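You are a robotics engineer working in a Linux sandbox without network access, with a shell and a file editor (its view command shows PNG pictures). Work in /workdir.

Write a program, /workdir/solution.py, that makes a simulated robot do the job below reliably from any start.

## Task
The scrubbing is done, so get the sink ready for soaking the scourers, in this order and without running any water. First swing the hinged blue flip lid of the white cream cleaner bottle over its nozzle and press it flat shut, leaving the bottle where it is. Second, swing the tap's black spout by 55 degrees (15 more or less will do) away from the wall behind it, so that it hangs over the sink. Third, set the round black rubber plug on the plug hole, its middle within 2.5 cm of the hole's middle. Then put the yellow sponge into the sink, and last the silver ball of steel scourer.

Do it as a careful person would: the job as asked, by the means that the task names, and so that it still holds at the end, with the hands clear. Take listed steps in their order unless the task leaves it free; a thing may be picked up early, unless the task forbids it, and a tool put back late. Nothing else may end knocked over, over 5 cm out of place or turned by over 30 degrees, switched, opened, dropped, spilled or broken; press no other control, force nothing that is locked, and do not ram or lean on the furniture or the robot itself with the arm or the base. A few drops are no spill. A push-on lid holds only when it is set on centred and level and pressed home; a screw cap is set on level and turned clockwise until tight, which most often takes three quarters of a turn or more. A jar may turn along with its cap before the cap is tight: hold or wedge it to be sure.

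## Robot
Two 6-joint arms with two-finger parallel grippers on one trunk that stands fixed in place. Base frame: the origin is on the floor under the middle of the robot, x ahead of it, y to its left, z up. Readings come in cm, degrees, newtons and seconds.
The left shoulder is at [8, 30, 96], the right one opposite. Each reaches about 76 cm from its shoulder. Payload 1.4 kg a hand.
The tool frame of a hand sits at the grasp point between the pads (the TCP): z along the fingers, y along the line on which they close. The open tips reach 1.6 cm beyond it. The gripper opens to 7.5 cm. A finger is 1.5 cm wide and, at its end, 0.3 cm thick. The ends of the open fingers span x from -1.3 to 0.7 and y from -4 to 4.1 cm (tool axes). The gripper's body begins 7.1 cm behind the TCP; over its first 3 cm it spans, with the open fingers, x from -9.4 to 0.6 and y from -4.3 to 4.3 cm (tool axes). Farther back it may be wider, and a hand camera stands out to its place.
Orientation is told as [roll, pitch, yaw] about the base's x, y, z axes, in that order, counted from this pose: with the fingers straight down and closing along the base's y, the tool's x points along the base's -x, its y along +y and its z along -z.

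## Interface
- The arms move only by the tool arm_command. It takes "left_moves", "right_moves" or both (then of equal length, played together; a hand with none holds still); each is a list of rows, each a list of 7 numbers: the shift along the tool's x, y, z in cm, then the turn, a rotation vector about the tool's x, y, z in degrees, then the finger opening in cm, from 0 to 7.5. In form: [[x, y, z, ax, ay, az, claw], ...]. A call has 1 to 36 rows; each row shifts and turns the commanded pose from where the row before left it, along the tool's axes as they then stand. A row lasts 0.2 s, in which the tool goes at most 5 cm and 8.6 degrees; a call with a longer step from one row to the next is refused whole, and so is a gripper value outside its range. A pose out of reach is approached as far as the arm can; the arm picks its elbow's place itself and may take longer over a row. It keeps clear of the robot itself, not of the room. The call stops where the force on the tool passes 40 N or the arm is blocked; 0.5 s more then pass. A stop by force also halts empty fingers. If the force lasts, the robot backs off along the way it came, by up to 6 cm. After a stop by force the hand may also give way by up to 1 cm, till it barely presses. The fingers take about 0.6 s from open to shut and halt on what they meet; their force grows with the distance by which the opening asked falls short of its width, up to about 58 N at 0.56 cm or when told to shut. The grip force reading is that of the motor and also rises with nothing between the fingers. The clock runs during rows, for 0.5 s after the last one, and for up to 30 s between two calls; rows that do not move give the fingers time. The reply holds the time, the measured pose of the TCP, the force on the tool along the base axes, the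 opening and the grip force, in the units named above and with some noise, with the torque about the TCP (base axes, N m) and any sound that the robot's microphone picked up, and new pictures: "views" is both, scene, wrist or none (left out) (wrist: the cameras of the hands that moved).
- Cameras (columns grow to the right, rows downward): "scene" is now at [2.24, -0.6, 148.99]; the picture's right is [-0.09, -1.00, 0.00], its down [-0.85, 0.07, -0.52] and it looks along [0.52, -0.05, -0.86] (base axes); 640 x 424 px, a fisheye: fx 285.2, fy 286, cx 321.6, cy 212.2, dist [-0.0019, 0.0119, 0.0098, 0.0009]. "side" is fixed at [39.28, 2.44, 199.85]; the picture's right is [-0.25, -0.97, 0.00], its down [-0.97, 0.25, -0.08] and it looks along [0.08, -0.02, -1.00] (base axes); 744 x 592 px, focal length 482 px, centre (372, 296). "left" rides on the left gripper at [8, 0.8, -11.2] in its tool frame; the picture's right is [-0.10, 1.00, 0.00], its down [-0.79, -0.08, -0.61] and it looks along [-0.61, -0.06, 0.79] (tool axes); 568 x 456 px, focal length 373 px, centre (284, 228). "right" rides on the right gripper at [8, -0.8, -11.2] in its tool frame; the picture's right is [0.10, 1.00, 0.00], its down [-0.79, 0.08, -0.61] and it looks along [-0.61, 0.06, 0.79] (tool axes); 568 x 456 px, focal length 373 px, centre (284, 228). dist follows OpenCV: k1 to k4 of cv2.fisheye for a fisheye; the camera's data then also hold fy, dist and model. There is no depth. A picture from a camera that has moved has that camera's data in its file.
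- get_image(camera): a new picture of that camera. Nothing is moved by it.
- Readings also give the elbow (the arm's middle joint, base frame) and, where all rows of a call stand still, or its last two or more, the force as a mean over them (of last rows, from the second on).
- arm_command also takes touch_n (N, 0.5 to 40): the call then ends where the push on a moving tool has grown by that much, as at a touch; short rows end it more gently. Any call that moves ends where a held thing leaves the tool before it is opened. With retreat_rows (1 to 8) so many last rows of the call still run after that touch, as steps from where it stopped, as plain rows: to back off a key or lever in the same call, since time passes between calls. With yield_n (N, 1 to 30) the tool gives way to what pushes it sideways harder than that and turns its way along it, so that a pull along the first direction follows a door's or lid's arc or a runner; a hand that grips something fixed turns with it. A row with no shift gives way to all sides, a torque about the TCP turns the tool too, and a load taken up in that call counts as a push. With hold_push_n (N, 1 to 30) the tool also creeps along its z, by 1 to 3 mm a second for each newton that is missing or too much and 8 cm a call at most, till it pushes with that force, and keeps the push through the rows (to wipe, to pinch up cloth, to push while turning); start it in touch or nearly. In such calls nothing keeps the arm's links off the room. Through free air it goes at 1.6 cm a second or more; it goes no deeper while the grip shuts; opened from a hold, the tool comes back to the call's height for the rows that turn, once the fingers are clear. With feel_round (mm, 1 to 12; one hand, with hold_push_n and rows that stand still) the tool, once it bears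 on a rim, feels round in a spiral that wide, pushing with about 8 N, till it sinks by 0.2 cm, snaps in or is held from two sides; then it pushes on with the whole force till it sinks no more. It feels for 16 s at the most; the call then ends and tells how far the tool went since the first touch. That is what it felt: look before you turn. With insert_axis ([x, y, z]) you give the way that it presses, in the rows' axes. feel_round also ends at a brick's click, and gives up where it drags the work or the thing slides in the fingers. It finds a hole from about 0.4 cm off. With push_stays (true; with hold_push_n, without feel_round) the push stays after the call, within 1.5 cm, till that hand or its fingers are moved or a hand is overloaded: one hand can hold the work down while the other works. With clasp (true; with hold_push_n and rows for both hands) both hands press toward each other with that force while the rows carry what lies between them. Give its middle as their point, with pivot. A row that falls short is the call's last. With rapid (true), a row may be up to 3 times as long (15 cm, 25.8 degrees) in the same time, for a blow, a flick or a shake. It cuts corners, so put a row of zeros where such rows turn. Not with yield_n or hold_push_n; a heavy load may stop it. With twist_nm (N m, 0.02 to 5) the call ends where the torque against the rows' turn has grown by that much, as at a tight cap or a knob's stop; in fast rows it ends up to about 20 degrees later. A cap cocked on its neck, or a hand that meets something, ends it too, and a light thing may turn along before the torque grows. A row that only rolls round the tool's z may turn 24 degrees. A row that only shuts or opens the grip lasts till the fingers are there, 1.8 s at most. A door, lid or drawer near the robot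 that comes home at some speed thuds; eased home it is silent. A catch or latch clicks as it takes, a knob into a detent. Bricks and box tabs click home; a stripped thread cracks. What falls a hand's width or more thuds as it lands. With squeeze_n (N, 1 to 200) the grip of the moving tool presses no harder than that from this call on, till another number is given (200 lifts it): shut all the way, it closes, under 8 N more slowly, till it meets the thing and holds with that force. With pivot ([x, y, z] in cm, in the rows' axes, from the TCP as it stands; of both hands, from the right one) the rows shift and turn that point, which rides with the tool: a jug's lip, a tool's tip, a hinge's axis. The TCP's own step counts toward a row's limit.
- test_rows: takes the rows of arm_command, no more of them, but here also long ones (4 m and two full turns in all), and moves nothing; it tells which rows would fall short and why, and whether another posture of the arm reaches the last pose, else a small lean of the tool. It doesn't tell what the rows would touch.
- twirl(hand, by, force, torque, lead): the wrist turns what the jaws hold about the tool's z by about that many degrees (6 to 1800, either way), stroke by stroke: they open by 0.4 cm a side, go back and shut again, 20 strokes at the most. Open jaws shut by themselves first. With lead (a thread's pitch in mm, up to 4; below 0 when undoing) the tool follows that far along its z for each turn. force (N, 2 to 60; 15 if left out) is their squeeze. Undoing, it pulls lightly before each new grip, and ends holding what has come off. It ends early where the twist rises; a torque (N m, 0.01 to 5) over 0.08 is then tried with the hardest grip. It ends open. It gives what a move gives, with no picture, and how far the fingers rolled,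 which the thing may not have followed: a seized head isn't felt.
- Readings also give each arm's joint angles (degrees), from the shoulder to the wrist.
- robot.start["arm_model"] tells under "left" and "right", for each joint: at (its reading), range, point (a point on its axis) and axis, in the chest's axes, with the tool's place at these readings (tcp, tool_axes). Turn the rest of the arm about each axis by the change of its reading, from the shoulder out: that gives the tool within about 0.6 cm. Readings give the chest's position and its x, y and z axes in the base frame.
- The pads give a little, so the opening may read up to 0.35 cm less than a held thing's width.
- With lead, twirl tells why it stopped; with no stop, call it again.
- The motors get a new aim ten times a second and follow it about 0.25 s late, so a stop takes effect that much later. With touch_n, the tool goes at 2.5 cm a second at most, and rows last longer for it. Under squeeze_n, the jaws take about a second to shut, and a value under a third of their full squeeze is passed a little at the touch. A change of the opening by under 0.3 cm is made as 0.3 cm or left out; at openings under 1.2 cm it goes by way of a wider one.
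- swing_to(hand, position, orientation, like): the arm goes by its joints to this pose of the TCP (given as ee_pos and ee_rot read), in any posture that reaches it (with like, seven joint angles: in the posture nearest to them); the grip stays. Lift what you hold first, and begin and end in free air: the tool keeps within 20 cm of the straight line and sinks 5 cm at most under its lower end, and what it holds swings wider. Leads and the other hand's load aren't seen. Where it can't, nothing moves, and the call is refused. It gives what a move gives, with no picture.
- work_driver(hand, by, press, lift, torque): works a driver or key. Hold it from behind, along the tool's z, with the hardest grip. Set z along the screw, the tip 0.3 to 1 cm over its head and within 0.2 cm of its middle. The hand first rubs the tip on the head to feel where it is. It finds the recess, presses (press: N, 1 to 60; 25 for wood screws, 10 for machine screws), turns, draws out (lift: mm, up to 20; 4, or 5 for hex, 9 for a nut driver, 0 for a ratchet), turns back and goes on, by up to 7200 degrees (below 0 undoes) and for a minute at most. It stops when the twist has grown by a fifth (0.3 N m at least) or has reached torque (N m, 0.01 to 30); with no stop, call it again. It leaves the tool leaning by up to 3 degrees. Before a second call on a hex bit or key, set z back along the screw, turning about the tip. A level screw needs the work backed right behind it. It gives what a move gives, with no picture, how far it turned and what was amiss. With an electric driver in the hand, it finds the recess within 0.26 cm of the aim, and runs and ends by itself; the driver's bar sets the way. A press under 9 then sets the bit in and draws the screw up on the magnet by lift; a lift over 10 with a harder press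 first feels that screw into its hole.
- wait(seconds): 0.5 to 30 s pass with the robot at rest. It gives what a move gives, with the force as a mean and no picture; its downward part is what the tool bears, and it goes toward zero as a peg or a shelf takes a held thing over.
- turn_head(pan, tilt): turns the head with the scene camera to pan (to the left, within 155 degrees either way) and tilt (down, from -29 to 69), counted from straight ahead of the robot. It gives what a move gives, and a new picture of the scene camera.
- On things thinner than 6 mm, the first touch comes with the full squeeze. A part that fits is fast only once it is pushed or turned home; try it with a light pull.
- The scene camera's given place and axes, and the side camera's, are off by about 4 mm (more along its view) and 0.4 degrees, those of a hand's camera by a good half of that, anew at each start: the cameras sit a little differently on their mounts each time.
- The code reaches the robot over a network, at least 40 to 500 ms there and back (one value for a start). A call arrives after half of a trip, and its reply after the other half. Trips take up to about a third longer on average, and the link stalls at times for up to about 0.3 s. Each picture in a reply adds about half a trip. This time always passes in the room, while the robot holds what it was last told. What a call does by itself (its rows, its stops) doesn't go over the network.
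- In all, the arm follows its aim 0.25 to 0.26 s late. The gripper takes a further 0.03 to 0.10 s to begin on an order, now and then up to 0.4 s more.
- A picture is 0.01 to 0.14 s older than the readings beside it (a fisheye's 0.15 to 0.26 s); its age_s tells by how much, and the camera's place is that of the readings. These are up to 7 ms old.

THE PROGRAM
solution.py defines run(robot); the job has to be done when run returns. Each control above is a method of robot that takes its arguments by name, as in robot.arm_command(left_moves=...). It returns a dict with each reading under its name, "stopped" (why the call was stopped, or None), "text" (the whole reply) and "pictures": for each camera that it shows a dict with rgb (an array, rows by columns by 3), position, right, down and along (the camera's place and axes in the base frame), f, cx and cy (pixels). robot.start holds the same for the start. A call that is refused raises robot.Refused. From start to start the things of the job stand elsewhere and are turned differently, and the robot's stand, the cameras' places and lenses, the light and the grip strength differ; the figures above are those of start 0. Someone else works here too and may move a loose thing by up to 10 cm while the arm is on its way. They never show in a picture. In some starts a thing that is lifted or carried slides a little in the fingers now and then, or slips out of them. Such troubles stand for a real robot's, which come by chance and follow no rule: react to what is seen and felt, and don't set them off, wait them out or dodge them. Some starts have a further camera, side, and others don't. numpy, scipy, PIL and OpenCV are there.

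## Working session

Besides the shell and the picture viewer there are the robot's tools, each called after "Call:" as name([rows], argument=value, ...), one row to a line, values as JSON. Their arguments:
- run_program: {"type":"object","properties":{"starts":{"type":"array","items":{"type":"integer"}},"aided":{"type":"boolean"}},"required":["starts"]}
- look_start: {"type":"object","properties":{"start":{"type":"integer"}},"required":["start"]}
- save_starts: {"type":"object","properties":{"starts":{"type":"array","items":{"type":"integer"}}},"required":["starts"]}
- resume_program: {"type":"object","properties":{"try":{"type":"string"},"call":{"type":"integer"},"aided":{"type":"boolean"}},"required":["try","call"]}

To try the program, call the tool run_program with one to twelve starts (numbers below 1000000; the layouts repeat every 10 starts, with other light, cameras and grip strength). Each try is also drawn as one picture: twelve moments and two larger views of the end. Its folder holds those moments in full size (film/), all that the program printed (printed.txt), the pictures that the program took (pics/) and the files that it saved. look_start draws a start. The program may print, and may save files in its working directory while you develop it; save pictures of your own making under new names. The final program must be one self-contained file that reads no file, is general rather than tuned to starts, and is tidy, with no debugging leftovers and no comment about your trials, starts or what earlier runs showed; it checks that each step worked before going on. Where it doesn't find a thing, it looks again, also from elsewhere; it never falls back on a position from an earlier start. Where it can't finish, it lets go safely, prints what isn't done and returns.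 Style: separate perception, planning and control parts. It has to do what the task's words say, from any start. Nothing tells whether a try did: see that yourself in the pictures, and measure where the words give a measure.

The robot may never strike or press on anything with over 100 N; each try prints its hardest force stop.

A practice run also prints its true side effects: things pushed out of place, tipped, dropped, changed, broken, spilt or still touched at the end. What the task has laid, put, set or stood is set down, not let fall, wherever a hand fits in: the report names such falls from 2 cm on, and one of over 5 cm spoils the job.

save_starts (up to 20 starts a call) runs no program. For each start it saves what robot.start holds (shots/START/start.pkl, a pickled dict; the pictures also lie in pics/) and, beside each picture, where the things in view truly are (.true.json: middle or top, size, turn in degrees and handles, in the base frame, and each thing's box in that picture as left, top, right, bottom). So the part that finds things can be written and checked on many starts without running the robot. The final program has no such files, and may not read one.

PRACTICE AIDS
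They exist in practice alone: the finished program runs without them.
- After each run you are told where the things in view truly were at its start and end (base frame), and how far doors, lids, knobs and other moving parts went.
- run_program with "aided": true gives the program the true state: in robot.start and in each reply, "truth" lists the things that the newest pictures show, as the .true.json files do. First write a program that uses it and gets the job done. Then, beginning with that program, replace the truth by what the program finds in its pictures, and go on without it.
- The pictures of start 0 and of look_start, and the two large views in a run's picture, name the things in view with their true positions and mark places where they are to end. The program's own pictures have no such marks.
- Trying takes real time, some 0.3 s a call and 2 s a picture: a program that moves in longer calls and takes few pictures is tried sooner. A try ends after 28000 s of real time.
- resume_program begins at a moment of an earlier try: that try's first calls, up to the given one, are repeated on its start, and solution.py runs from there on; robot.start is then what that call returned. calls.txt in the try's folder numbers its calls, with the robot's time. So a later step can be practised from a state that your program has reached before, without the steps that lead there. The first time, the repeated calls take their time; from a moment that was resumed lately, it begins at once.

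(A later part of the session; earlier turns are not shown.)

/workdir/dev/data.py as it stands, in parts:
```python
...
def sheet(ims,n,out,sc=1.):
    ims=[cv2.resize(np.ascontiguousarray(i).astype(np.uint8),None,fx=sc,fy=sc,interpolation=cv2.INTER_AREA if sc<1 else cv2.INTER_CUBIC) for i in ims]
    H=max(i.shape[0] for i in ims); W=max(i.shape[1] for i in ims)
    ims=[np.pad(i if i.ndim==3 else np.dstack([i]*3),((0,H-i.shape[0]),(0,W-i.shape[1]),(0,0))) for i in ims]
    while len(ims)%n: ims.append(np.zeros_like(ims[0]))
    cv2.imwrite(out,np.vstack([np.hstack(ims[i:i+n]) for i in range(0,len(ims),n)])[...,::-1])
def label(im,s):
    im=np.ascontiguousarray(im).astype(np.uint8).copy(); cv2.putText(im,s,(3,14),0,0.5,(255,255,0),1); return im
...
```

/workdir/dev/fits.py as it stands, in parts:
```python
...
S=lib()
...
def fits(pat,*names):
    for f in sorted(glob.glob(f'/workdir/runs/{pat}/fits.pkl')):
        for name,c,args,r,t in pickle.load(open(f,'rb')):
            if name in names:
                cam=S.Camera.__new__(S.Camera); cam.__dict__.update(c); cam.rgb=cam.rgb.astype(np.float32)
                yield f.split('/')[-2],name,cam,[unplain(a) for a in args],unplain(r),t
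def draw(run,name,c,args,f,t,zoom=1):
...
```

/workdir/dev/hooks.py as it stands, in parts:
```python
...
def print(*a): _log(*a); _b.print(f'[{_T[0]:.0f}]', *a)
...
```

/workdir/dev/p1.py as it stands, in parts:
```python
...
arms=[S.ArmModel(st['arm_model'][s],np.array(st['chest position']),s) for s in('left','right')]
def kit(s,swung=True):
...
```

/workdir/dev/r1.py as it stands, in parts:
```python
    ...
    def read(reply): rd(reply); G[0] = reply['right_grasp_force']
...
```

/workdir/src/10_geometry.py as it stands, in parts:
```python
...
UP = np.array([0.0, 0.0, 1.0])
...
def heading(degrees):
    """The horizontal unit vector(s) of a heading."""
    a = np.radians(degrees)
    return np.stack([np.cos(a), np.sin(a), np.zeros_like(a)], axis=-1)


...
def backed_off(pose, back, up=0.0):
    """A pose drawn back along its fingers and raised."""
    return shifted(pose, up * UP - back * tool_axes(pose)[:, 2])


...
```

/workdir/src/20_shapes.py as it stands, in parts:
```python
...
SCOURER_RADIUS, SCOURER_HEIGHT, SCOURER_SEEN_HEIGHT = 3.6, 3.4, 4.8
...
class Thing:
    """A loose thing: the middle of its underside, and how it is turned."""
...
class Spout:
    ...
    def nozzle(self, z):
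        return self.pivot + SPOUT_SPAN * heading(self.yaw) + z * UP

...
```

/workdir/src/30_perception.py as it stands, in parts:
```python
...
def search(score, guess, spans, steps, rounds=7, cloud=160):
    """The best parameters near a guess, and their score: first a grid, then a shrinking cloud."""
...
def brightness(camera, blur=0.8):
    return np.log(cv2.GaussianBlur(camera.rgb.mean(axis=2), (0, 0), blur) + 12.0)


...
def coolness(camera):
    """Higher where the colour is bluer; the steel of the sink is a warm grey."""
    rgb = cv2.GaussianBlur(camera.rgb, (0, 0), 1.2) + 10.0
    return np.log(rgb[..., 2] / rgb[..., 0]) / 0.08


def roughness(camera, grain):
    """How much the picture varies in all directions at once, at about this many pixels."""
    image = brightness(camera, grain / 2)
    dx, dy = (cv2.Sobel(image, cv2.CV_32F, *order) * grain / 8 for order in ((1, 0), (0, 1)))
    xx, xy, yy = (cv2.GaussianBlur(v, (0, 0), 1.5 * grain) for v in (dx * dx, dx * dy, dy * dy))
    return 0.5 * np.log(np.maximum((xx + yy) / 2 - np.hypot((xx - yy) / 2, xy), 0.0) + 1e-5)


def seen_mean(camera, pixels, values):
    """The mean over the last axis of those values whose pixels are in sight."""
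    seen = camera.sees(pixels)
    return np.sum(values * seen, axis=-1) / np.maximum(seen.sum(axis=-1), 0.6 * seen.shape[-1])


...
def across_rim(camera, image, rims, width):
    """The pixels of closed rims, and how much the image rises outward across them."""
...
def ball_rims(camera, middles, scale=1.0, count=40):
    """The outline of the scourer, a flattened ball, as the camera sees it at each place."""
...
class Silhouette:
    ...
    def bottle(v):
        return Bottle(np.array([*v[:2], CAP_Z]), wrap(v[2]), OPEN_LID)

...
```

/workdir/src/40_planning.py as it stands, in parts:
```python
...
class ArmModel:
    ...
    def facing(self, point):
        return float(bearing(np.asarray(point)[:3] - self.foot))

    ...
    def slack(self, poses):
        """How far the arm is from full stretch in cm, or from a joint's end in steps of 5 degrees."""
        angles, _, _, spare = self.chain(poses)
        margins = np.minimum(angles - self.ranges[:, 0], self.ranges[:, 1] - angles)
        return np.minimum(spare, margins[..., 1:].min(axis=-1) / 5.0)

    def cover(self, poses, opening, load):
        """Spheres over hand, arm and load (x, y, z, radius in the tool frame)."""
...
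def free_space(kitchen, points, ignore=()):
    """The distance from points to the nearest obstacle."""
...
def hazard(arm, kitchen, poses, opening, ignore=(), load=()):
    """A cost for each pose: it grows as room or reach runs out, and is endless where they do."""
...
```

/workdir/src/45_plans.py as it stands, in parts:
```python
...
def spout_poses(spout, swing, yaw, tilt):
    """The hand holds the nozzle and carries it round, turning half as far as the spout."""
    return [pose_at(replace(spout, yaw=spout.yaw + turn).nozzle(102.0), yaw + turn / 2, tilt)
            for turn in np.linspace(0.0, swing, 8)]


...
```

Call:
run_program(starts=[109,100,106,103])

```text
start 109: the program ran to its end; ended at 75 s after 38 calls; force stops 0; side effects: none; picture: runs/018_start109/film.png
truly, at the start (base frame, cm): cream cleaner flip lid middle [49.8, 26.5, 108.2], turned to 120.0 degrees (shut 0.0, open 150.0); tap spout middle [82.8, -12.4, 110.6], turned to 55.0 degrees (shut -100.0, open 60.0); sink plug middle [48.6, 9.3, 87.5], turned -105.0 degrees; plug hole top [61.5, -18.7, 71.8], turned -90.0 degrees; sponge middle [63.3, 13.6, 88.0]; sink top [63.8, -18.8, 72.4], turned -90.0 degrees; steel scourer middle [42.5, 14.5, 87.7]; oven knob middle [33.7, 42.5, 79.0], turned to 0.0 degrees (shut 0.0, open 240.0); pan support middle [50.5, 49.9, 86.2], turned -90.0 degrees; cream cleaner middle [46.5, 26.5, 96.3], turned -90.0 degrees; sponge cloth middle [63.1, 12.6, 86.5], its own corners [[57.5, 21.7, 86.2], [56.9, 3.8, 86.2], [57.7, 4.0, 86.6], [58.3, 21.8, 86.6]], 53% lying open; belly pot middle [76.0, 49.9, 92.7], turned -138.0 degrees; pan support middle [76.0, 49.9, 86.2], turned -90.0 degrees; pot lid middle [76.0, 49.9, 99.5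], turned -90.0 degrees; right sink cupboard door middle [37.3, -24.8, 46.4], turned to 0.0 degrees (shut 0.0, open 88.0)
truly, at the end (base frame, cm): cream cleaner flip lid middle [46.5, 26.5, 107.0], turned to -0.0 degrees (shut 0.0, open 150.0); tap spout middle [82.8, -12.4, 110.6], turned to 55.0 degrees (shut -100.0, open 60.0); sink plug middle [48.6, 9.3, 87.5], turned -105.0 degrees; plug hole top [61.5, -18.7, 71.8], turned -90.0 degrees; sponge middle [63.3, 13.6, 88.0]; sink top [63.8, -18.8, 72.4], turned -90.0 degrees; steel scourer middle [42.5, 14.5, 87.7]; cream cleaner middle [46.5, 26.5, 96.3], turned -90.0 degrees; oven knob middle [33.7, 42.5, 79.0], turned to 0.0 degrees (shut 0.0, open 240.0); small burner cap middle [50.5, 49.9, 86.4], turned -90.0 degrees; pan support middle [50.5, 49.9, 86.2], turned -90.0 degrees; back right ring knob middle [33.7, 66.5, 79.0], turned to 0.0 degrees (shut 0.0, open 160.0); front right ring knob middle [33.7, 74.0, 79.0], turned to 0.0 degrees (shut 0.0, open 160.0)
truly, parts that move: cream cleaner flip lid turns from 0 (shut) to 150 (open) degrees: 120 at the start, -0 to 120 on the way, -0 at the end; tap spout turns from -100 (shut) to 60 (open) degrees: 55 at the start, 55 to 55 on the way, 55 at the end; oven knob turns from 0 (shut) to 240 (open) degrees: 0 at the start, 0 to 0 on the way, 0 at the end; right sink cupboard door turns from 0 (shut) to 88 (open) degrees: 0 at the start, 0 to 0 on the way, 0 at the end; back right ring knob turns from 0 (shut) to 160 (open) degrees: 0 at the start, 0 to 0 on the way, 0 at the end; front right ring knob turns from 0 (shut) to 160 (open) degrees: 0 at the start, 0 to 0 on the way, 0 at the end; tap heat knob turns from 0 (shut) to 95 (open) degrees: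 -0 at the start, -0 to -0 on the way, -0 at the end
[70] Starting the step anew: the spout is out of reach
[70] Starting the step anew: the spout is out of reach
[70] Starting the step anew: the spout is out of reach
[70] Starting the step anew: the spout is out of reach
[70] Starting the step anew: the spout is out of reach
[70] Starting the step anew: the spout is out of reach
[70] Starting the step anew: the spout is out of reach
[70] Starting the step anew: the spout is out of reach
[70] Not done: swing the spout over the sink; set the plug on the plug hole; put the sponge into the sink; put the steel scourer into the sink

start 100: the program ran to its end; ended at 428 s after 179 calls; force stops 0; side effects: none; picture: runs/018_start100/film.png
truly, at the start (base frame, cm): cream cleaner flip lid middle [44.8, 21.5, 108.2], turned to 120.0 degrees (shut 0.0, open 150.0); tap spout middle [77.8, -17.4, 110.6], turned to 55.0 degrees (shut -100.0, open 60.0); sink plug middle [40.7, 0.8, 87.5], turned -100.0 degrees; plug hole top [56.5, -23.7, 71.8], turned -90.0 degrees; sponge middle [58.3, 8.6, 88.0]; sink top [58.8, -23.8, 72.4], turned -90.0 degrees; steel scourer middle [37.5, 9.5, 87.7]; cream cleaner middle [41.5, 21.5, 96.3], turned -90.0 degrees; pan support middle [45.5, 44.9, 86.2], turned -90.0 degrees; oven knob middle [28.7, 37.5, 79.0], turned to 0.0 degrees (shut 0.0, open 240.0); sponge cloth middle [58.1, 7.6, 86.5], its own corners [[52.5, 16.7, 86.2], [51.9, -1.2, 86.2], [52.7, -1.0, 86.6], [53.3, 16.8, 86.6]], 53% lying open; pan support middle [71.0, 44.9, 86.2], turned -90.0 degrees; belly pot middle [71.0, 44.9, 92.7], turned -138.0 degrees; pot lid middle [71.0, 44.9, 99.5], turned -90.0 degrees; back right ring knob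 middle [28.7, 61.5, 79.0], turned to 0.0 degrees (shut 0.0, open 160.0); cutlery holder middle [84.1, 10.4, 92.7], turned -93.0 degrees
truly, at the end (base frame, cm): cream cleaner flip lid middle [41.5, 21.5, 107.0], turned to -0.0 degrees (shut 0.0, open 150.0); tap spout middle [69.2, -11.1, 110.6], turned to -1.4 degrees (shut -100.0, open 60.0); sink plug middle [55.9, -23.7, 73.7], turned -97.0 degrees; plug hole top [56.5, -23.7, 71.8], turned -90.0 degrees; sponge middle [68.4, -18.7, 73.8]; sink top [58.8, -23.8, 72.4], turned -90.0 degrees; steel scourer middle [37.0, 9.7, 87.7]; small burner cap middle [45.5, 44.9, 86.4], turned -90.0 degrees; pan support middle [45.5, 44.9, 86.2], turned -90.0 degrees; cream cleaner middle [41.5, 21.5, 96.3], turned -90.0 degrees; oven knob middle [28.7, 37.5, 79.0], turned to 0.0 degrees (shut 0.0, open 240.0); front right ring knob middle [28.7, 69.0, 79.0], turned to 0.0 degrees (shut 0.0, open 160.0); pot lid middle [71.0, 44.9, 99.5], turned -90.0 degrees; belly pot middle [71.0, 44.9, 92.7], turned -138.0 degrees; pan support middle [45.5, 75.9, 86.2], turned -90.0 degrees; pan support middle [71.0, 44.9, 86.2], turned -90.0 degrees
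truly, parts that move: cream cleaner flip lid turns from 0 (shut) to 150 (open) degrees: 120 at the start, -0 to 120 on the way, -0 at the end; tap spout turns from -100 (shut) to 60 (open) degrees: 55 at the start, -1.4 to 55 on the way, -1.4 at the end; oven knob turns from 0 (shut) to 240 (open) degrees: 0 at the start, 0 to 0 on the way, 0 at the end; back right ring knob turns from 0 (shut) to 160 (open) degrees: 0 at the start, 0 to 0 on the way, 0 at the end; front right ring knob turns from 0 (shut) to 160 (open) degrees: 0 at the start, 0 to 0 on the way, 0 at the end; tap lever turns from 0 (shut) to 30 (open) degrees: 0 at the start, 0 to 0 on the way, 0 at the end; tap heat knob turns from 0 (shut) to 95 (open) degrees: -0 at the start, -0 to -0 on the way, -0 at the end; hand soap pump slides from 0 (shut) to 11 (open) mm: -0 at the start, -0 to -0 on the way, -0 at the end
[0] Starting the step anew: the sink is in none of the pictures
[0] Starting the step anew: the sink is in none of the pictures
[263] Starting the step anew: the scourer is no longer between the fingers
[288] Starting the step anew: the scourer is no longer between the fingers
[311] Starting the step anew: the scourer is no longer between the fingers
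[334] Starting the step anew: the scourer is no longer between the fingers
[356] Starting the step anew: the scourer is no longer between the fingers
[378] Starting the step anew: the scourer is no longer between the fingers
[399] Starting the step anew: the scourer is no longer between the fingers
[421] Starting the step anew: the scourer is no longer between the fingers
[428] Not done: put the steel scourer into the sink

start 106: the program ran to its end; ended at 520 s after 192 calls; force stops 0; side effects: none; picture: runs/018_start106/film.png
truly, at the start (base frame, cm): cream cleaner flip lid middle [44.8, 26.5, 108.2], turned to 120.0 degrees (shut 0.0, open 150.0); tap spout middle [77.8, -12.4, 110.6], turned to 55.0 degrees (shut -100.0, open 60.0); sink plug middle [47.2, 17.8, 87.5], turned -99.0 degrees; plug hole top [56.5, -18.7, 71.8], turned -90.0 degrees; sponge middle [58.3, 13.6, 88.0]; sink top [58.8, -18.8, 72.4], turned -90.0 degrees; steel scourer middle [37.5, 14.5, 87.7]; small burner cap middle [45.5, 49.9, 86.4], turned -90.0 degrees; pan support middle [45.5, 49.9, 86.2], turned -90.0 degrees; oven knob middle [28.7, 42.5, 79.0], turned to 0.0 degrees (shut 0.0, open 240.0); cream cleaner middle [41.5, 26.5, 96.3], turned -90.0 degrees; belly pot middle [71.0, 49.9, 92.7], turned -138.0 degrees; pan support middle [71.0, 49.9, 86.2], turned -90.0 degrees; sponge cloth middle [58.1, 12.6, 86.5], its own corners [[52.5, 21.7, 86.2], [51.9, 3.8, 86.2], [52.7, 4.0, 86.6], [53.3, 21.8, 86.6]], 53% lying open; pot lid middle [71.0, 49.9, 99.5], turned -90.0 degrees; hand soap bottle middle [79.9, -32.6, 92.1], turned -90.0 degrees
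truly, at the end (base frame, cm): cream cleaner flip lid middle [41.5, 26.5, 107.0], turned to -0.0 degrees (shut 0.0, open 150.0); tap spout middle [69.4, -6.7, 110.6], turned to 1.8 degrees (shut -100.0, open 60.0); sink plug middle [56.3, -18.9, 73.6], turned -114.0 degrees; plug hole top [56.5, -18.7, 71.8], turned -90.0 degrees; sponge middle [68.9, -11.3, 74.3]; sink top [58.8, -18.8, 72.4], turned -90.0 degrees; steel scourer middle [62.7, -26.5, 74.1]; cream cleaner middle [41.5, 26.5, 96.3], turned -90.0 degrees; small burner cap middle [45.5, 49.9, 86.4], turned -90.0 degrees; pan support middle [45.5, 49.9, 86.2], turned -90.0 degrees; oven knob middle [28.7, 42.5, 79.0], turned to 0.0 degrees (shut 0.0, open 240.0); back right ring knob middle [28.7, 66.5, 79.0], turned to 0.0 degrees (shut 0.0, open 160.0); pot lid middle [71.0, 49.9, 99.5], turned -90.0 degrees; front right ring knob middle [28.7, 74.0, 79.0], turned to 0.0 degrees (shut 0.0, open 160.0); belly pot middle [71.0, 49.9, 92.7], turned -138.0 degrees
truly, parts that move: cream cleaner flip lid turns from 0 (shut) to 150 (open) degrees: 120 at the start, -0 to 120 on the way, -0 at the end; tap spout turns from -100 (shut) to 60 (open) degrees: 55 at the start, 1.7 to 55 on the way, 1.8 at the end; oven knob turns from 0 (shut) to 240 (open) degrees: 0 at the start, 0 to 0 on the way, 0 at the end; hand soap pump slides from 0 (shut) to 11 (open) mm: -0 at the start, -0 to -0 on the way, -0 at the end; right sink cupboard door turns from 0 (shut) to 88 (open) degrees: 0 at the start, 0 to 0 on the way, 0 at the end; back right ring knob turns from 0 (shut) to 160 (open) degrees: 0 at the start, 0 to 0 on the way, 0 at the end; front right ring knob turns from 0 (shut) to 160 (open) degrees: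 0 at the start, 0 to 0 on the way, 0 at the end; tap heat knob turns from 0 (shut) to 95 (open) degrees: -0 at the start, -0 to -0 on the way, -0 at the end
[156] Starting the step anew: stopped in row 8 (right hand): the held thing left the tool; the commanded pose is now the measured one
[246] Starting the step anew: the fingers have no firm hold of the sponge
[333] Starting the step anew: the scourer is no longer between the fingers
[357] Starting the step anew: the scourer is no longer between the fingers
[382] Starting the step anew: the scourer is no longer between the fingers
[404] Starting the step anew: the scourer is no longer between the fingers
[428] Starting the step anew: the scourer is no longer between the fingers
[451] Starting the step anew: the scourer is no longer between the fingers
[510] All done.

start 103: the program ran to its end; ended at 72 s after 38 calls; force stops 0; side effects: none; picture: runs/018_start103/film.png
truly, at the start (base frame, cm): cream cleaner flip lid middle [49.8, 16.5, 108.2], turned to 120.0 degrees (shut 0.0, open 150.0); tap spout middle [82.8, -22.4, 110.6], turned to 55.0 degrees (shut -100.0, open 60.0); sink plug middle [47.3, -2.0, 87.5], turned 106.0 degrees; plug hole top [61.5, -28.8, 71.8], turned -90.0 degrees; sponge middle [63.3, 3.6, 88.0]; sink top [63.8, -28.8, 72.4], turned -90.0 degrees; steel scourer middle [42.5, 4.5, 87.7]; oven knob middle [33.7, 32.5, 79.0], turned to 0.0 degrees (shut 0.0, open 240.0); small burner cap middle [50.5, 39.9, 86.4], turned -90.0 degrees; pan support middle [50.5, 39.9, 86.2], turned -90.0 degrees; cream cleaner middle [46.5, 16.5, 96.3], turned -90.0 degrees; sponge cloth middle [63.1, 2.6, 86.5], its own corners [[57.5, 11.7, 86.2], [56.9, -6.2,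 86.2], [57.7, -6.0, 86.6], [58.3, 11.8, 86.6]], 53% lying open; pan support middle [76.0, 39.9, 86.2], turned -90.0 degrees; belly pot middle [76.0, 39.9, 92.7], turned -138.0 degrees; pot lid middle [76.0, 39.9, 99.5], turned -90.0 degrees; right sink cupboard door middle [37.3, -34.8, 46.4], turned to 0.0 degrees (shut 0.0, open 88.0)
truly, at the end (base frame, cm): cream cleaner flip lid middle [46.5, 16.5, 107.0], turned to -0.0 degrees (shut 0.0, open 150.0); tap spout middle [82.8, -22.4, 110.6], turned to 55.0 degrees (shut -100.0, open 60.0); sink plug middle [47.3, -2.0, 87.5], turned 106.0 degrees; plug hole top [61.5, -28.8, 71.8], turned -90.0 degrees; sponge middle [63.3, 3.6, 88.0]; sink top [63.8, -28.8, 72.4], turned -90.0 degrees; steel scourer middle [42.5, 4.5, 87.7]; small burner cap middle [50.5, 39.9, 86.4], turned -90.0 degrees; pan support middle [50.5, 39.9, 86.2], turned -90.0 degrees; oven knob middle [33.7, 32.5, 79.0], turned to 0.0 degrees (shut 0.0, open 240.0); cream cleaner middle [46.5, 16.5, 96.3], turned -90.0 degrees; back right ring knob middle [33.7, 56.5, 79.0], turned to 0.0 degrees (shut 0.0, open 160.0); front right ring knob middle [33.7, 64.0, 79.0], turned to 0.0 degrees (shut 0.0, open 160.0); large burner cap middle [50.5, 70.9, 86.4], turned -90.0 degrees; pan support middle [50.5, 70.9, 86.2], turned -90.0 degrees; front left ring knob middle [33.7, 71.5, 79.0], turned to 0.0 degrees (shut 0.0, open 160.0)
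truly, parts that move: cream cleaner flip lid turns from 0 (shut) to 150 (open) degrees: 120 at the start, -0 to 120 on the way, -0 at the end; tap spout turns from -100 (shut) to 60 (open) degrees: 55 at the start, 55 to 55 on the way, 55 at the end; oven knob turns from 0 (shut) to 240 (open) degrees: 0 at the start, 0 to 0 on the way, 0 at the end; right sink cupboard door turns from 0 (shut) to 88 (open) degrees: 0 at the start, 0 to 0 on the way, 0 at the end; tap lever turns from 0 (shut) to 30 (open) degrees: 0 at the start, 0 to 0 on the way, 0 at the end; tap heat knob turns from 0 (shut) to 95 (open) degrees: -0 at the start, -0 to -0 on the way, -0 at the end; back right ring knob turns from 0 (shut) to 160 (open) degrees: 0 at the start, 0 to 0 on the way, 0 at the end; front right ring knob turns from 0 (shut) to 160 (open) degrees: 0 at the start, 0 to 0 on the way, 0 at the end
[68] Starting the step anew: the spout is out of reach
[68] Starting the step anew: the spout is out of reach
[68] Starting the step anew: the spout is out of reach
[68] Starting the step anew: the spout is out of reach
[68] Starting the step anew: the spout is out of reach
[68] Starting the step anew: the spout is out of reach
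[68] Starting the step anew: the spout is out of reach
[68] Starting the step anew: the spout is out of reach
[68] Not done: swing the spout over the sink; set the plug on the plug hole; put the sponge into the sink; put the steel scourer into the sink
```

```bash
cd /workdir && grep -n "scourer" runs/018_start100/log.txt | tail -32 | cut -c1-120; grep "find_unit\|find_spout" runs/018_start100/log.txt | head -24 | cut -c1-120; python dev/fits.py 018_start100 fit_scourer 250,340
cat > dev/p8.py <<'E'
import sys; sys.path.insert(0,'dev')
from p1 import *
from itertools import product
arm=arms[1]
for s in (9,3):
    K=kit(s,False); K.bottle.angle=0; K.spout.yaw=-100
    for skew,tilt in product((-20,-10,0,10),(80,86,92,98,104)):
        yaw=arm.facing(K.spout.nozzle(0.0))+skew; P=S.spout_poses(K.spout,-57.7,yaw,tilt); P=np.array([S.backed_off(P[0],7),*P,S.backed_off(P[-1],7)])
        c,r=arm.cover(P,5,()); G=S.free_space(K,c,('spout',))-r; i=np.unravel_index(G.argmin(),G.shape)
        print(s,skew,tilt,'slack %.1f'%arm.slack(P).min(),'gap %.1f'%G.min(),i,c[i],'haz %.1f'%S.hazard(arm,K,P,5,('spout',)).max())
E
python dev/p8.py
```

```text
157:Starting the step anew: the scourer is no longer between the fingers
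161:  [295] find_scourer -> [37.48 10.86 86.  ] yaw 0 q=[]
165:  [305] fit_scourer -> [37.47  9.61 85.18] yaw 0 q=[0.57, 1.44]
167:  [308] fit_scourer -> [37.85  9.08 85.11] yaw 0 q=[0.4, 1.09]
169:  [311] fit_scourer -> [36.17  7.27 86.77] yaw 0 q=[0.66, 1.09]
170:Starting the step anew: the scourer is no longer between the fingers
174:  [318] find_scourer -> [37.48 10.86 86.  ] yaw 0 q=[]
178:  [328] fit_scourer -> [37.28  9.37 85.25] yaw 0 q=[0.68, 1.45]
180:  [331] fit_scourer -> [36.77  7.27 85.4 ] yaw 0 q=[0.08, 0.99]
182:  [334] fit_scourer -> [36.03  5.08 87.31] yaw 0 q=[0.66, 0.86]
183:Starting the step anew: the scourer is no longer between the fingers
187:  [342] find_scourer -> [37.48 10.86 86.  ] yaw 0 q=[]
191:  [350] fit_scourer -> [37.26  8.96 85.32] yaw 0 q=[0.65, 1.52]
193:  [353] fit_scourer -> [35.56  7.74 86.49] yaw 0 q=[0.42, 0.91]
195:  [356] fit_scourer -> [35.02  5.45 88.22] yaw 0 q=[0.59, 1.16]
196:Starting the step anew: the scourer is no longer between the fingers
200:  [363] find_scourer -> [37.48 10.86 86.  ] yaw 0 q=[]
204:  [372] fit_scourer -> [37.22  9.22 85.33] yaw 0 q=[0.69, 1.43]
206:  [375] fit_scourer -> [38.34 10.79 84.81] yaw 0 q=[0.42, 1.13]
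208:  [378] fit_scourer -> [37.14  8.66 86.3 ] yaw 0 q=[0.47, 1.1]
209:Starting the step anew: the scourer is no longer between the fingers
213:  [385] find_scourer -> [36.88 11.47 86.  ] yaw 0 q=[]
217:  [393] fit_scourer -> [36.92  9.16 85.28] yaw 0 q=[0.67, 1.5]
219:  [396] fit_scourer -> [35.23  7.64 86.53] yaw 0 q=[0.47, 1.05]
221:  [399] fit_scourer -> [35.46  5.57 88.11] yaw 0 q=[0.44, 1.02]
222:Starting the step anew: the scourer is no longer between the fingers
226:  [406] find_scourer -> [36.88 11.47 86.  ] yaw 0 q=[]
230:  [415] fit_scourer -> [36.92  9.12 85.3 ] yaw 0 q=[0.69, 1.47]
232:  [418] fit_scourer -> [35.1   7.57 86.66] yaw 0 q=[0.37, 1.0]
234:  [421] fit_scourer -> [36.54  7.45 85.45] yaw 0 q=[0.45, 0.99]
235:Starting the step anew: the scourer is no longer between the fingers
237:Not done: put the steel scourer into the sink
  [0] find_spout -> None q=[-0.02]
  [0] find_unit -> None q=[-0.02]
  [0] find_spout -> None q=[-0.03]
  [0] find_unit -> None q=[-0.03]
  [0] find_spout -> None q=[-0.02]
  [0] find_unit -> None q=[-0.02]
  [0] find_spout -> None q=[-0.01]
  [0] find_unit -> None q=[-0.01]
  [0] find_spout -> None q=[-0.02]
  [0] find_unit -> None q=[-0.02]
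  [0] find_spout -> None q=[-0.02]
  [0] find_unit -> None q=[-0.02]
  [0] find_spout -> None q=[-0.03]
  [0] find_unit -> None q=[-0.03]
  [0] find_spout -> None q=[-0.01]
  [0] find_unit -> None q=[-0.01]
  [0] find_spout -> None q=[-0.02]
  [0] find_unit -> None q=[-0.02]
  [0] find_spout -> None q=[-0.03]
  [0] find_unit -> None q=[-0.03]
  [0] find_spout -> [80.61 -5.53  0.  ] yaw -94.8 q=[0.68]
  [0] find_unit -> [ 58.12 -23.12  71.9 ] yaw 1.1 spout [80.61 -5.53  0.  ] yaw -94.8 q=[0.68]
  [47] find_spout -> [80.6  -5.82  0.  ] yaw -94.4 q=[0.69]
  [47] find_unit -> [ 57.63 -23.12  71.9 ] yaw -0.2 spout [80.6  -5.82  0.  ] yaw -94.4 q=[0.69]
9 -20 80 slack -1.9 gap 3.7 (np.int64(1), np.int64(12)) [ 82.11 -20.19 102.14] haz inf
9 -20 86 slack -0.3 gap 3.6 (np.int64(1), np.int64(12)) [ 82.09 -20.18 102.24] haz inf
9 -20 92 slack 0.6 gap 3.6 (np.int64(9), np.int64(4)) [50.04  2.77 92.74] haz inf
9 -20 98 slack -0.6 gap 2.8 (np.int64(9), np.int64(4)) [50.82  2.03 90.84] haz inf
9 -20 104 slack -2.2 gap 0.7 (np.int64(9), np.int64(24)) [45.04  5.45 93.5 ] haz inf
9 -10 80 slack -0.7 gap 4.1 (np.int64(1), np.int64(12)) [ 81.67 -19.95 102.14] haz inf
9 -10 86 slack 0.6 gap 4.0 (np.int64(1), np.int64(12)) [ 81.65 -19.95 102.24] haz inf
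9 -10 92 slack 1.6 gap 4.0 (np.int64(1), np.int64(12)) [ 81.62 -19.94 102.33] haz 0.9
9 -10 98 slack 2.3 gap 2.8 (np.int64(9), np.int64(4)) [49.04 -0.47 90.84] haz 0.1
9 -10 104 slack -0.6 gap 1.1 (np.int64(9), np.int64(4)) [50.09 -1.16 89.06] haz inf
9 0 80 slack -0.4 gap 4.4 (np.int64(1), np.int64(12)) [ 81.2  -19.79 102.14] haz inf
9 0 86 slack 0.9 gap 4.5 (np.int64(1), np.int64(12)) [ 81.18 -19.79 102.24] haz 4.8
9 0 92 slack 2.0 gap 4.5 (np.int64(1), np.int64(12)) [ 81.15 -19.8  102.33] haz 0.2
9 0 98 slack 2.6 gap 2.8 (np.int64(9), np.int64(4)) [47.71 -3.24 90.84] haz 0.1
9 0 104 slack 0.8 gap 1.1 (np.int64(9), np.int64(4)) [48.87 -3.74 89.06] haz inf
9 10 80 slack -0.7 gap 4.8 (np.int64(1), np.int64(12)) [ 80.71 -19.72 102.14] haz inf
9 10 86 slack 0.6 gap 4.9 (np.int64(1), np.int64(5)) [ 82.15 -24.92 102.24] haz inf
9 10 92 slack 1.6 gap 4.7 (np.int64(9), np.int64(4)) [45.84 -5.96 92.74] haz 0.9
9 10 98 slack 2.3 gap 2.8 (np.int64(9), np.int64(4)) [46.89 -6.2  90.84] haz 0.1
9 10 104 slack 1.4 gap 1.8 (np.int64(9), np.int64(4)) [48.12 -6.49 89.06] haz 2.7
3 -20 80 slack -1.3 gap 3.4 (np.int64(1), np.int64(12)) [ 82.41 -30.42 102.14] haz inf
3 -20 86 slack 0.0 gap 3.4 (np.int64(1), np.int64(12)) [ 82.39 -30.41 102.24] haz inf
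3 -20 92 slack 0.7 gap 3.1 (np.int64(9), np.int64(4)) [51.8  -5.45 92.74] haz inf
3 -20 98 slack -2.0 gap 2.7 (np.int64(9), np.int64(24)) [45.8  -3.02 96.79] haz inf
3 -20 104 slack -4.5 gap -0.6 (np.int64(9), np.int64(24)) [47.02 -2.22 93.57] haz inf
3 -10 80 slack -0.4 gap 3.7 (np.int64(1), np.int64(12)) [ 82.01 -30.12 102.14] haz inf
3 -10 86 slack 0.9 gap 3.7 (np.int64(1), np.int64(12)) [ 81.99 -30.12 102.24] haz 4.8
3 -10 92 slack 2.0 gap 3.3 (np.int64(9), np.int64(4)) [49.56 -7.82 92.74] haz 0.2
3 -10 98 slack 2.3 gap 2.8 (np.int64(9), np.int64(4)) [50.37 -8.52 90.84] haz 0.1
3 -10 104 slack -1.6 gap 1.1 (np.int64(9), np.int64(4)) [51.32 -9.35 89.06] haz inf
3 0 80 slack -0.1 gap 4.2 (np.int64(1), np.int64(12)) [ 81.56 -29.9  102.14] haz inf
3 0 86 slack 1.2 gap 4.1 (np.int64(1), np.int64(12)) [ 81.54 -29.9  102.24] haz 2.7
3 0 92 slack 2.3 gap 4.1 (np.int64(1), np.int64(12)) [ 81.51 -29.9  102.33] haz 0.0
3 0 98 slack 2.9 gap 2.8 (np.int64(9), np.int64(4)) [ 48.68 -11.09  90.84] haz 0.1
3 0 104 slack -0.0 gap 1.1 (np.int64(9), np.int64(4)) [ 49.77 -11.74  89.06] haz inf
3 10 80 slack -0.4 gap 4.5 (np.int64(1), np.int64(12)) [ 81.08 -29.77 102.14] haz inf
3 10 86 slack 0.9 gap 4.6 (np.int64(1), np.int64(12)) [ 81.06 -29.77 102.24] haz 4.8
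3 10 92 slack 2.0 gap 4.6 (np.int64(1), np.int64(12)) [ 81.04 -29.77 102.33] haz 0.2
3 10 98 slack 2.6 gap 2.8 (np.int64(9), np.int64(4)) [ 47.47 -13.92  90.84] haz 0.1
3 10 104 slack 0.6 gap 1.2 (np.int64(9), np.int64(4)) [ 48.65 -14.37  89.06] haz inf
```

View /workdir/tmp/m.png

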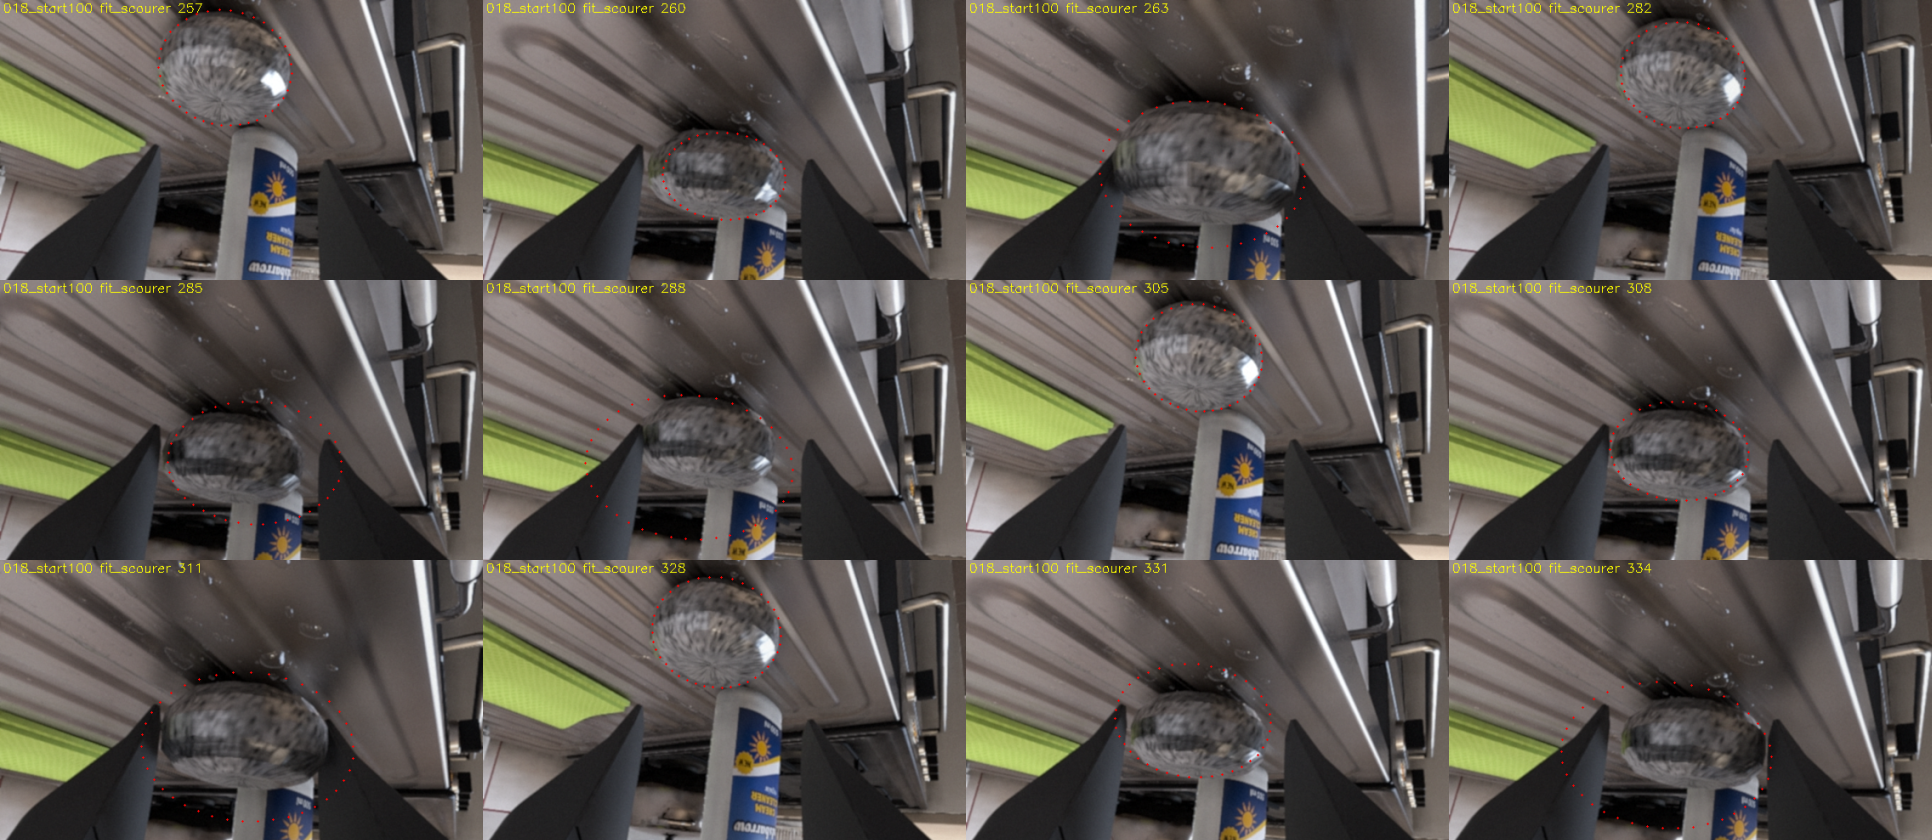

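```bash
cd /workdir && cat > dev/t12.py <<'E'
import sys,time; sys.path.insert(0,'dev')
from fits import *
from functools import partial
exec(open('dev/x_sc.py').read(),S.__dict__)
ims=[]; ref=None; rs=np.random.default_rng(1); E=[]
for run,name,c,args,f,t in fits(sys.argv[1],'fit_scourer'):
    thing,span=args
    if span>2: start=thing
    else: start=S.Thing('scourer',ref+rs.normal(0,.3,3))
    t0=time.time(); r=S.fit_scourer(c,start,span); dt=time.time()-t0; q=S.Q
    if span>2: ref=S.B
    e=S.B-ref
    qs=[]
    if len(sys.argv)>2:
        for a in (0,120,240):
            S.fit_scourer(c,S.Thing('scourer',ref+(6+span)*S.heading(a+t)),span); qs.append(round(S.Q,2))
    print(run,round(t),span,e if span<2 else ref,'q %.2f'%q,qs,'%.1fs'%dt)
    ims.append((np.linalg.norm(e),label(draw(run,name,c,args,S.Thing('scourer',ref+e),t)[:300,70:500],f'{run} {t:.0f} {q:.2f}')))
ims.sort(key=lambda x:-x[0])
sheet([i for _,i in ims[:20]],5,'tmp/m.png',0.8)
E
cat > dev/x_sc.py <<'E'
def fit_scourer(camera, scourer, span):
    global Q,B
    image, cool = brightness(camera, 1.0), coolness(camera)
    patch = partial(scourer_score, camera, (roughness(camera, 2.5) / 1.5, cool))

    def score(tried, width):
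        rims = ball_rims(camera, tried + SCOURER_HEIGHT / 2 * UP, count=64)
        pixels, rise = across_rim(camera, image, rims, width)
        edge = np.tanh(np.abs(rise) / 0.3) - np.tanh(2 * across_rim(camera, cool, rims, width + 1)[1])
        return seen_mean(camera, pixels, edge) + 0.5 * patch(tried) - np.sum((tried - scourer.base) ** 2, axis=1) / (10 * span ** 2)

    best, _ = search(partial(score, width=5.0), scourer.base, [span, span, min(span, 1.5)], [0.3, 0.3, 0.3], rounds=3)
    best, quality = search(partial(score, width=2.0), best, [0.5, 0.5, 0.5], [0.12, 0.12, 0.12])
    Q,B=quality,best
    return Thing("scourer", best) if quality > 0.7 else None
E
OMP_NUM_THREADS=1 python dev/t12.py '01[4-8]*' x
```

```text
014_start0 115 3.0 [37.94  9.64 84.97] q 1.59 [0.34, 0.34, 0.55] 0.8s
014_start0 119 1.5 [-0.15 -0.75  0.33] q 1.30 [0.5, 0.33, 0.49] 0.6s
014_start3 77 3.0 [41.74  6.99 87.26] q 1.53 [0.8, 0.66, 1.06] 0.8s
014_start3 80 1.5 [-0.18 -0.04 -0.22] q 1.45 [0.58, 0.38, 0.83] 0.5s
014_start4 99 3.0 [37.81 10.93 85.91] q 1.54 [1.12, 0.48, 1.16] 0.9s
014_start4 103 1.5 [-0.06  0.54 -0.37] q 1.04 [0.6, 0.37, 0.79] 0.6s
015_start1 267 3.0 [37.52 15.39 85.04] q 1.48 [0.36, 0.35, 0.6] 0.8s
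015_start1 270 1.5 [ 0.1  -0.7   0.35] q 1.14 [0.42, 0.72, 0.69] 0.5s
015_start1 273 1.5 [ 0.07 -1.18  0.58] q 1.04 [0.6, 0.51, 0.45] 0.3s
015_start3 245 3.0 [42.76  6.63 86.79] q 1.60 [0.37, 0.57, 0.37] 0.5s
015_start3 248 1.5 [-0.03  0.05 -0.14] q 1.35 [0.42, 0.27, 0.36] 0.3s
015_start3 252 1.5 [ 0.03 -0.27 -0.2 ] q 1.35 [0.46, 0.28, 0.24] 0.5s
018_start100 257 3.0 [37.28  8.81 85.36] q 1.51 [0.32, 0.4, 0.65] 0.8s
018_start100 260 1.5 [ 0.94  0.47 -0.35] q 1.00 [0.55, 0.62, 0.55] 0.4s
018_start100 263 1.5 [-0.01 -0.34  0.91] q 1.03 [0.24, 0.77, 0.19] 0.5s
018_start100 282 3.0 [37.55  9.83 84.98] q 1.39 [0.45, 0.6, 0.68] 0.8s
018_start100 285 1.5 [ 0.27 -0.79  0.13] q 1.03 [0.56, 0.97, 0.41] 0.5s
018_start100 288 1.5 [ 0.32 -0.29  0.14] q 1.15 [0.59, 0.93, 0.5] 0.5s
018_start100 305 3.0 [37.49  9.64 85.16] q 1.41 [0.64, 0.82, 0.45] 0.9s
018_start100 308 1.5 [ 0.47 -0.46 -0.14] q 1.06 [0.47, 0.81, 0.55] 0.5s
018_start100 311 1.5 [ 0.26 -0.65  0.06] q 1.00 [0.48, 0.58, 0.41] 0.4s
018_start100 328 3.0 [37.29  9.38 85.23] q 1.42 [0.69, 0.86, 0.52] 0.6s
018_start100 331 1.5 [ 0.57 -0.27 -0.16] q 1.05 [0.27, 1.02, 0.64] 0.5s
018_start100 334 1.5 [-0.01  0.16 -0.07] q 0.93 [0.31, 0.92, 0.63] 0.4s
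018_start100 350 3.0 [37.26  8.97 85.31] q 1.47 [0.6, 0.3, 0.49] 0.5s
018_start100 353 1.5 [ 1.05  1.21 -0.48] q 0.93 [0.46, 0.86, 0.44] 0.4s
018_start100 356 1.5 [ 0.4   0.17 -0.12] q 1.25 [0.38, 0.81, 0.33] 0.3s
018_start100 372 3.0 [37.46  9.58 85.16] q 1.41 [0.44, 0.63, 0.47] 0.6s
018_start100 375 1.5 [ 0.72  0.61 -0.22] q 1.06 [0.68, 0.5, 0.48] 0.3s
018_start100 378 1.5 [-0.31 -0.9   1.14] q 1.05 [0.55, 0.15, 0.39] 0.4s
018_start100 393 3.0 [36.92  9.17 85.27] q 1.44 [0.47, 0.74, 0.39] 0.8s
018_start100 396 1.5 [ 0.66  0.73 -0.29] q 0.93 [1.01, 0.47, 0.64] 0.4s
018_start100 399 1.5 [ 0.51  0.59 -0.34] q 1.12 [0.92, 0.5, 0.72] 0.3s
018_start100 415 3.0 [37.19  9.6  85.04] q 1.32 [0.78, 0.52, 0.54] 0.9s
018_start100 418 1.5 [ 0.36  0.21 -0.03] q 0.99 [0.84, 0.49, 0.48] 0.5s
018_start100 421 1.5 [ 0.25  0.24 -0.14] q 1.11 [0.54, 0.51, 0.52] 0.3s
018_start106 328 3.0 [37.72 15.95 86.1 ] q 1.40 [0.71, 1.16, 0.56] 0.8s
018_start106 330 1.5 [-0.21 -0.31  0.01] q 1.20 [0.4, 0.72, 0.43] 0.3s
018_start106 333 1.5 [-0.01 -0.04  0.03] q 1.09 [0.41, 0.78, 0.5] 0.4s
018_start106 352 3.0 [37.2  15.23 86.5 ] q 1.54 [0.62, 1.01, 0.42] 0.8s
018_start106 354 1.5 [ 0.4   0.21 -0.26] q 1.16 [0.43, 0.7, 0.53] 0.5s
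018_start106 357 1.5 [ 0.48  0.23 -0.28] q 1.10 [0.41, 0.57, 0.43] 0.5s
018_start106 375 3.0 [37.25 15.54 86.41] q 1.52 [0.4, 0.68, 0.39] 0.8s
018_start106 378 1.5 [-0.25 -0.79  0.07] q 1.17 [0.79, 0.5, 0.49] 0.4s
018_start106 382 1.5 [ 0.3 -0.1 -0. ] q 1.26 [0.67, 0.64, 0.54] 0.4s
018_start106 398 3.0 [37.23 15.56 86.44] q 1.58 [0.38, 0.64, 0.48] 0.5s
018_start106 402 1.5 [ 0.41 -0.16 -0.16] q 1.20 [1.04, 0.38, 0.72] 0.3s
018_start106 404 1.5 [ 0.35 -0.17 -0.18] q 1.05 [0.84, 0.28, 0.5] 0.3s
018_start106 422 3.0 [37.23 15.5  86.44] q 1.58 [0.86, 0.54, 0.66] 0.6s
018_start106 425 1.5 [ 0.43 -0.1  -0.13] q 1.19 [0.81, 0.56, 0.77] 0.4s
018_start106 428 1.5 [ 0.21 -0.21 -0.03] q 1.10 [0.74, 0.37, 0.71] 0.4s
018_start106 445 3.0 [37.21 15.56 86.44] q 1.57 [1.08, 0.51, 0.74] 0.9s
018_start106 448 1.5 [ 0.48 -0.05 -0.18] q 1.13 [0.87, 0.45, 0.46] 0.6s
018_start106 451 1.5 [ 0.24 -0.21 -0.01] q 1.09 [0.82, 0.46, 0.33] 0.5s
018_start106 470 3.0 [37.27 15.32 86.46] q 1.56 [0.99, 0.47, 0.61] 0.6s
018_start106 473 1.5 [ 0.15 -0.07 -0.11] q 1.17 [0.83, 0.54, 0.4] 0.3s
018_start106 476 1.5 [-0.   0.5  0.1] q 1.01 [0.53, 0.37, 0.35] 0.4s
```

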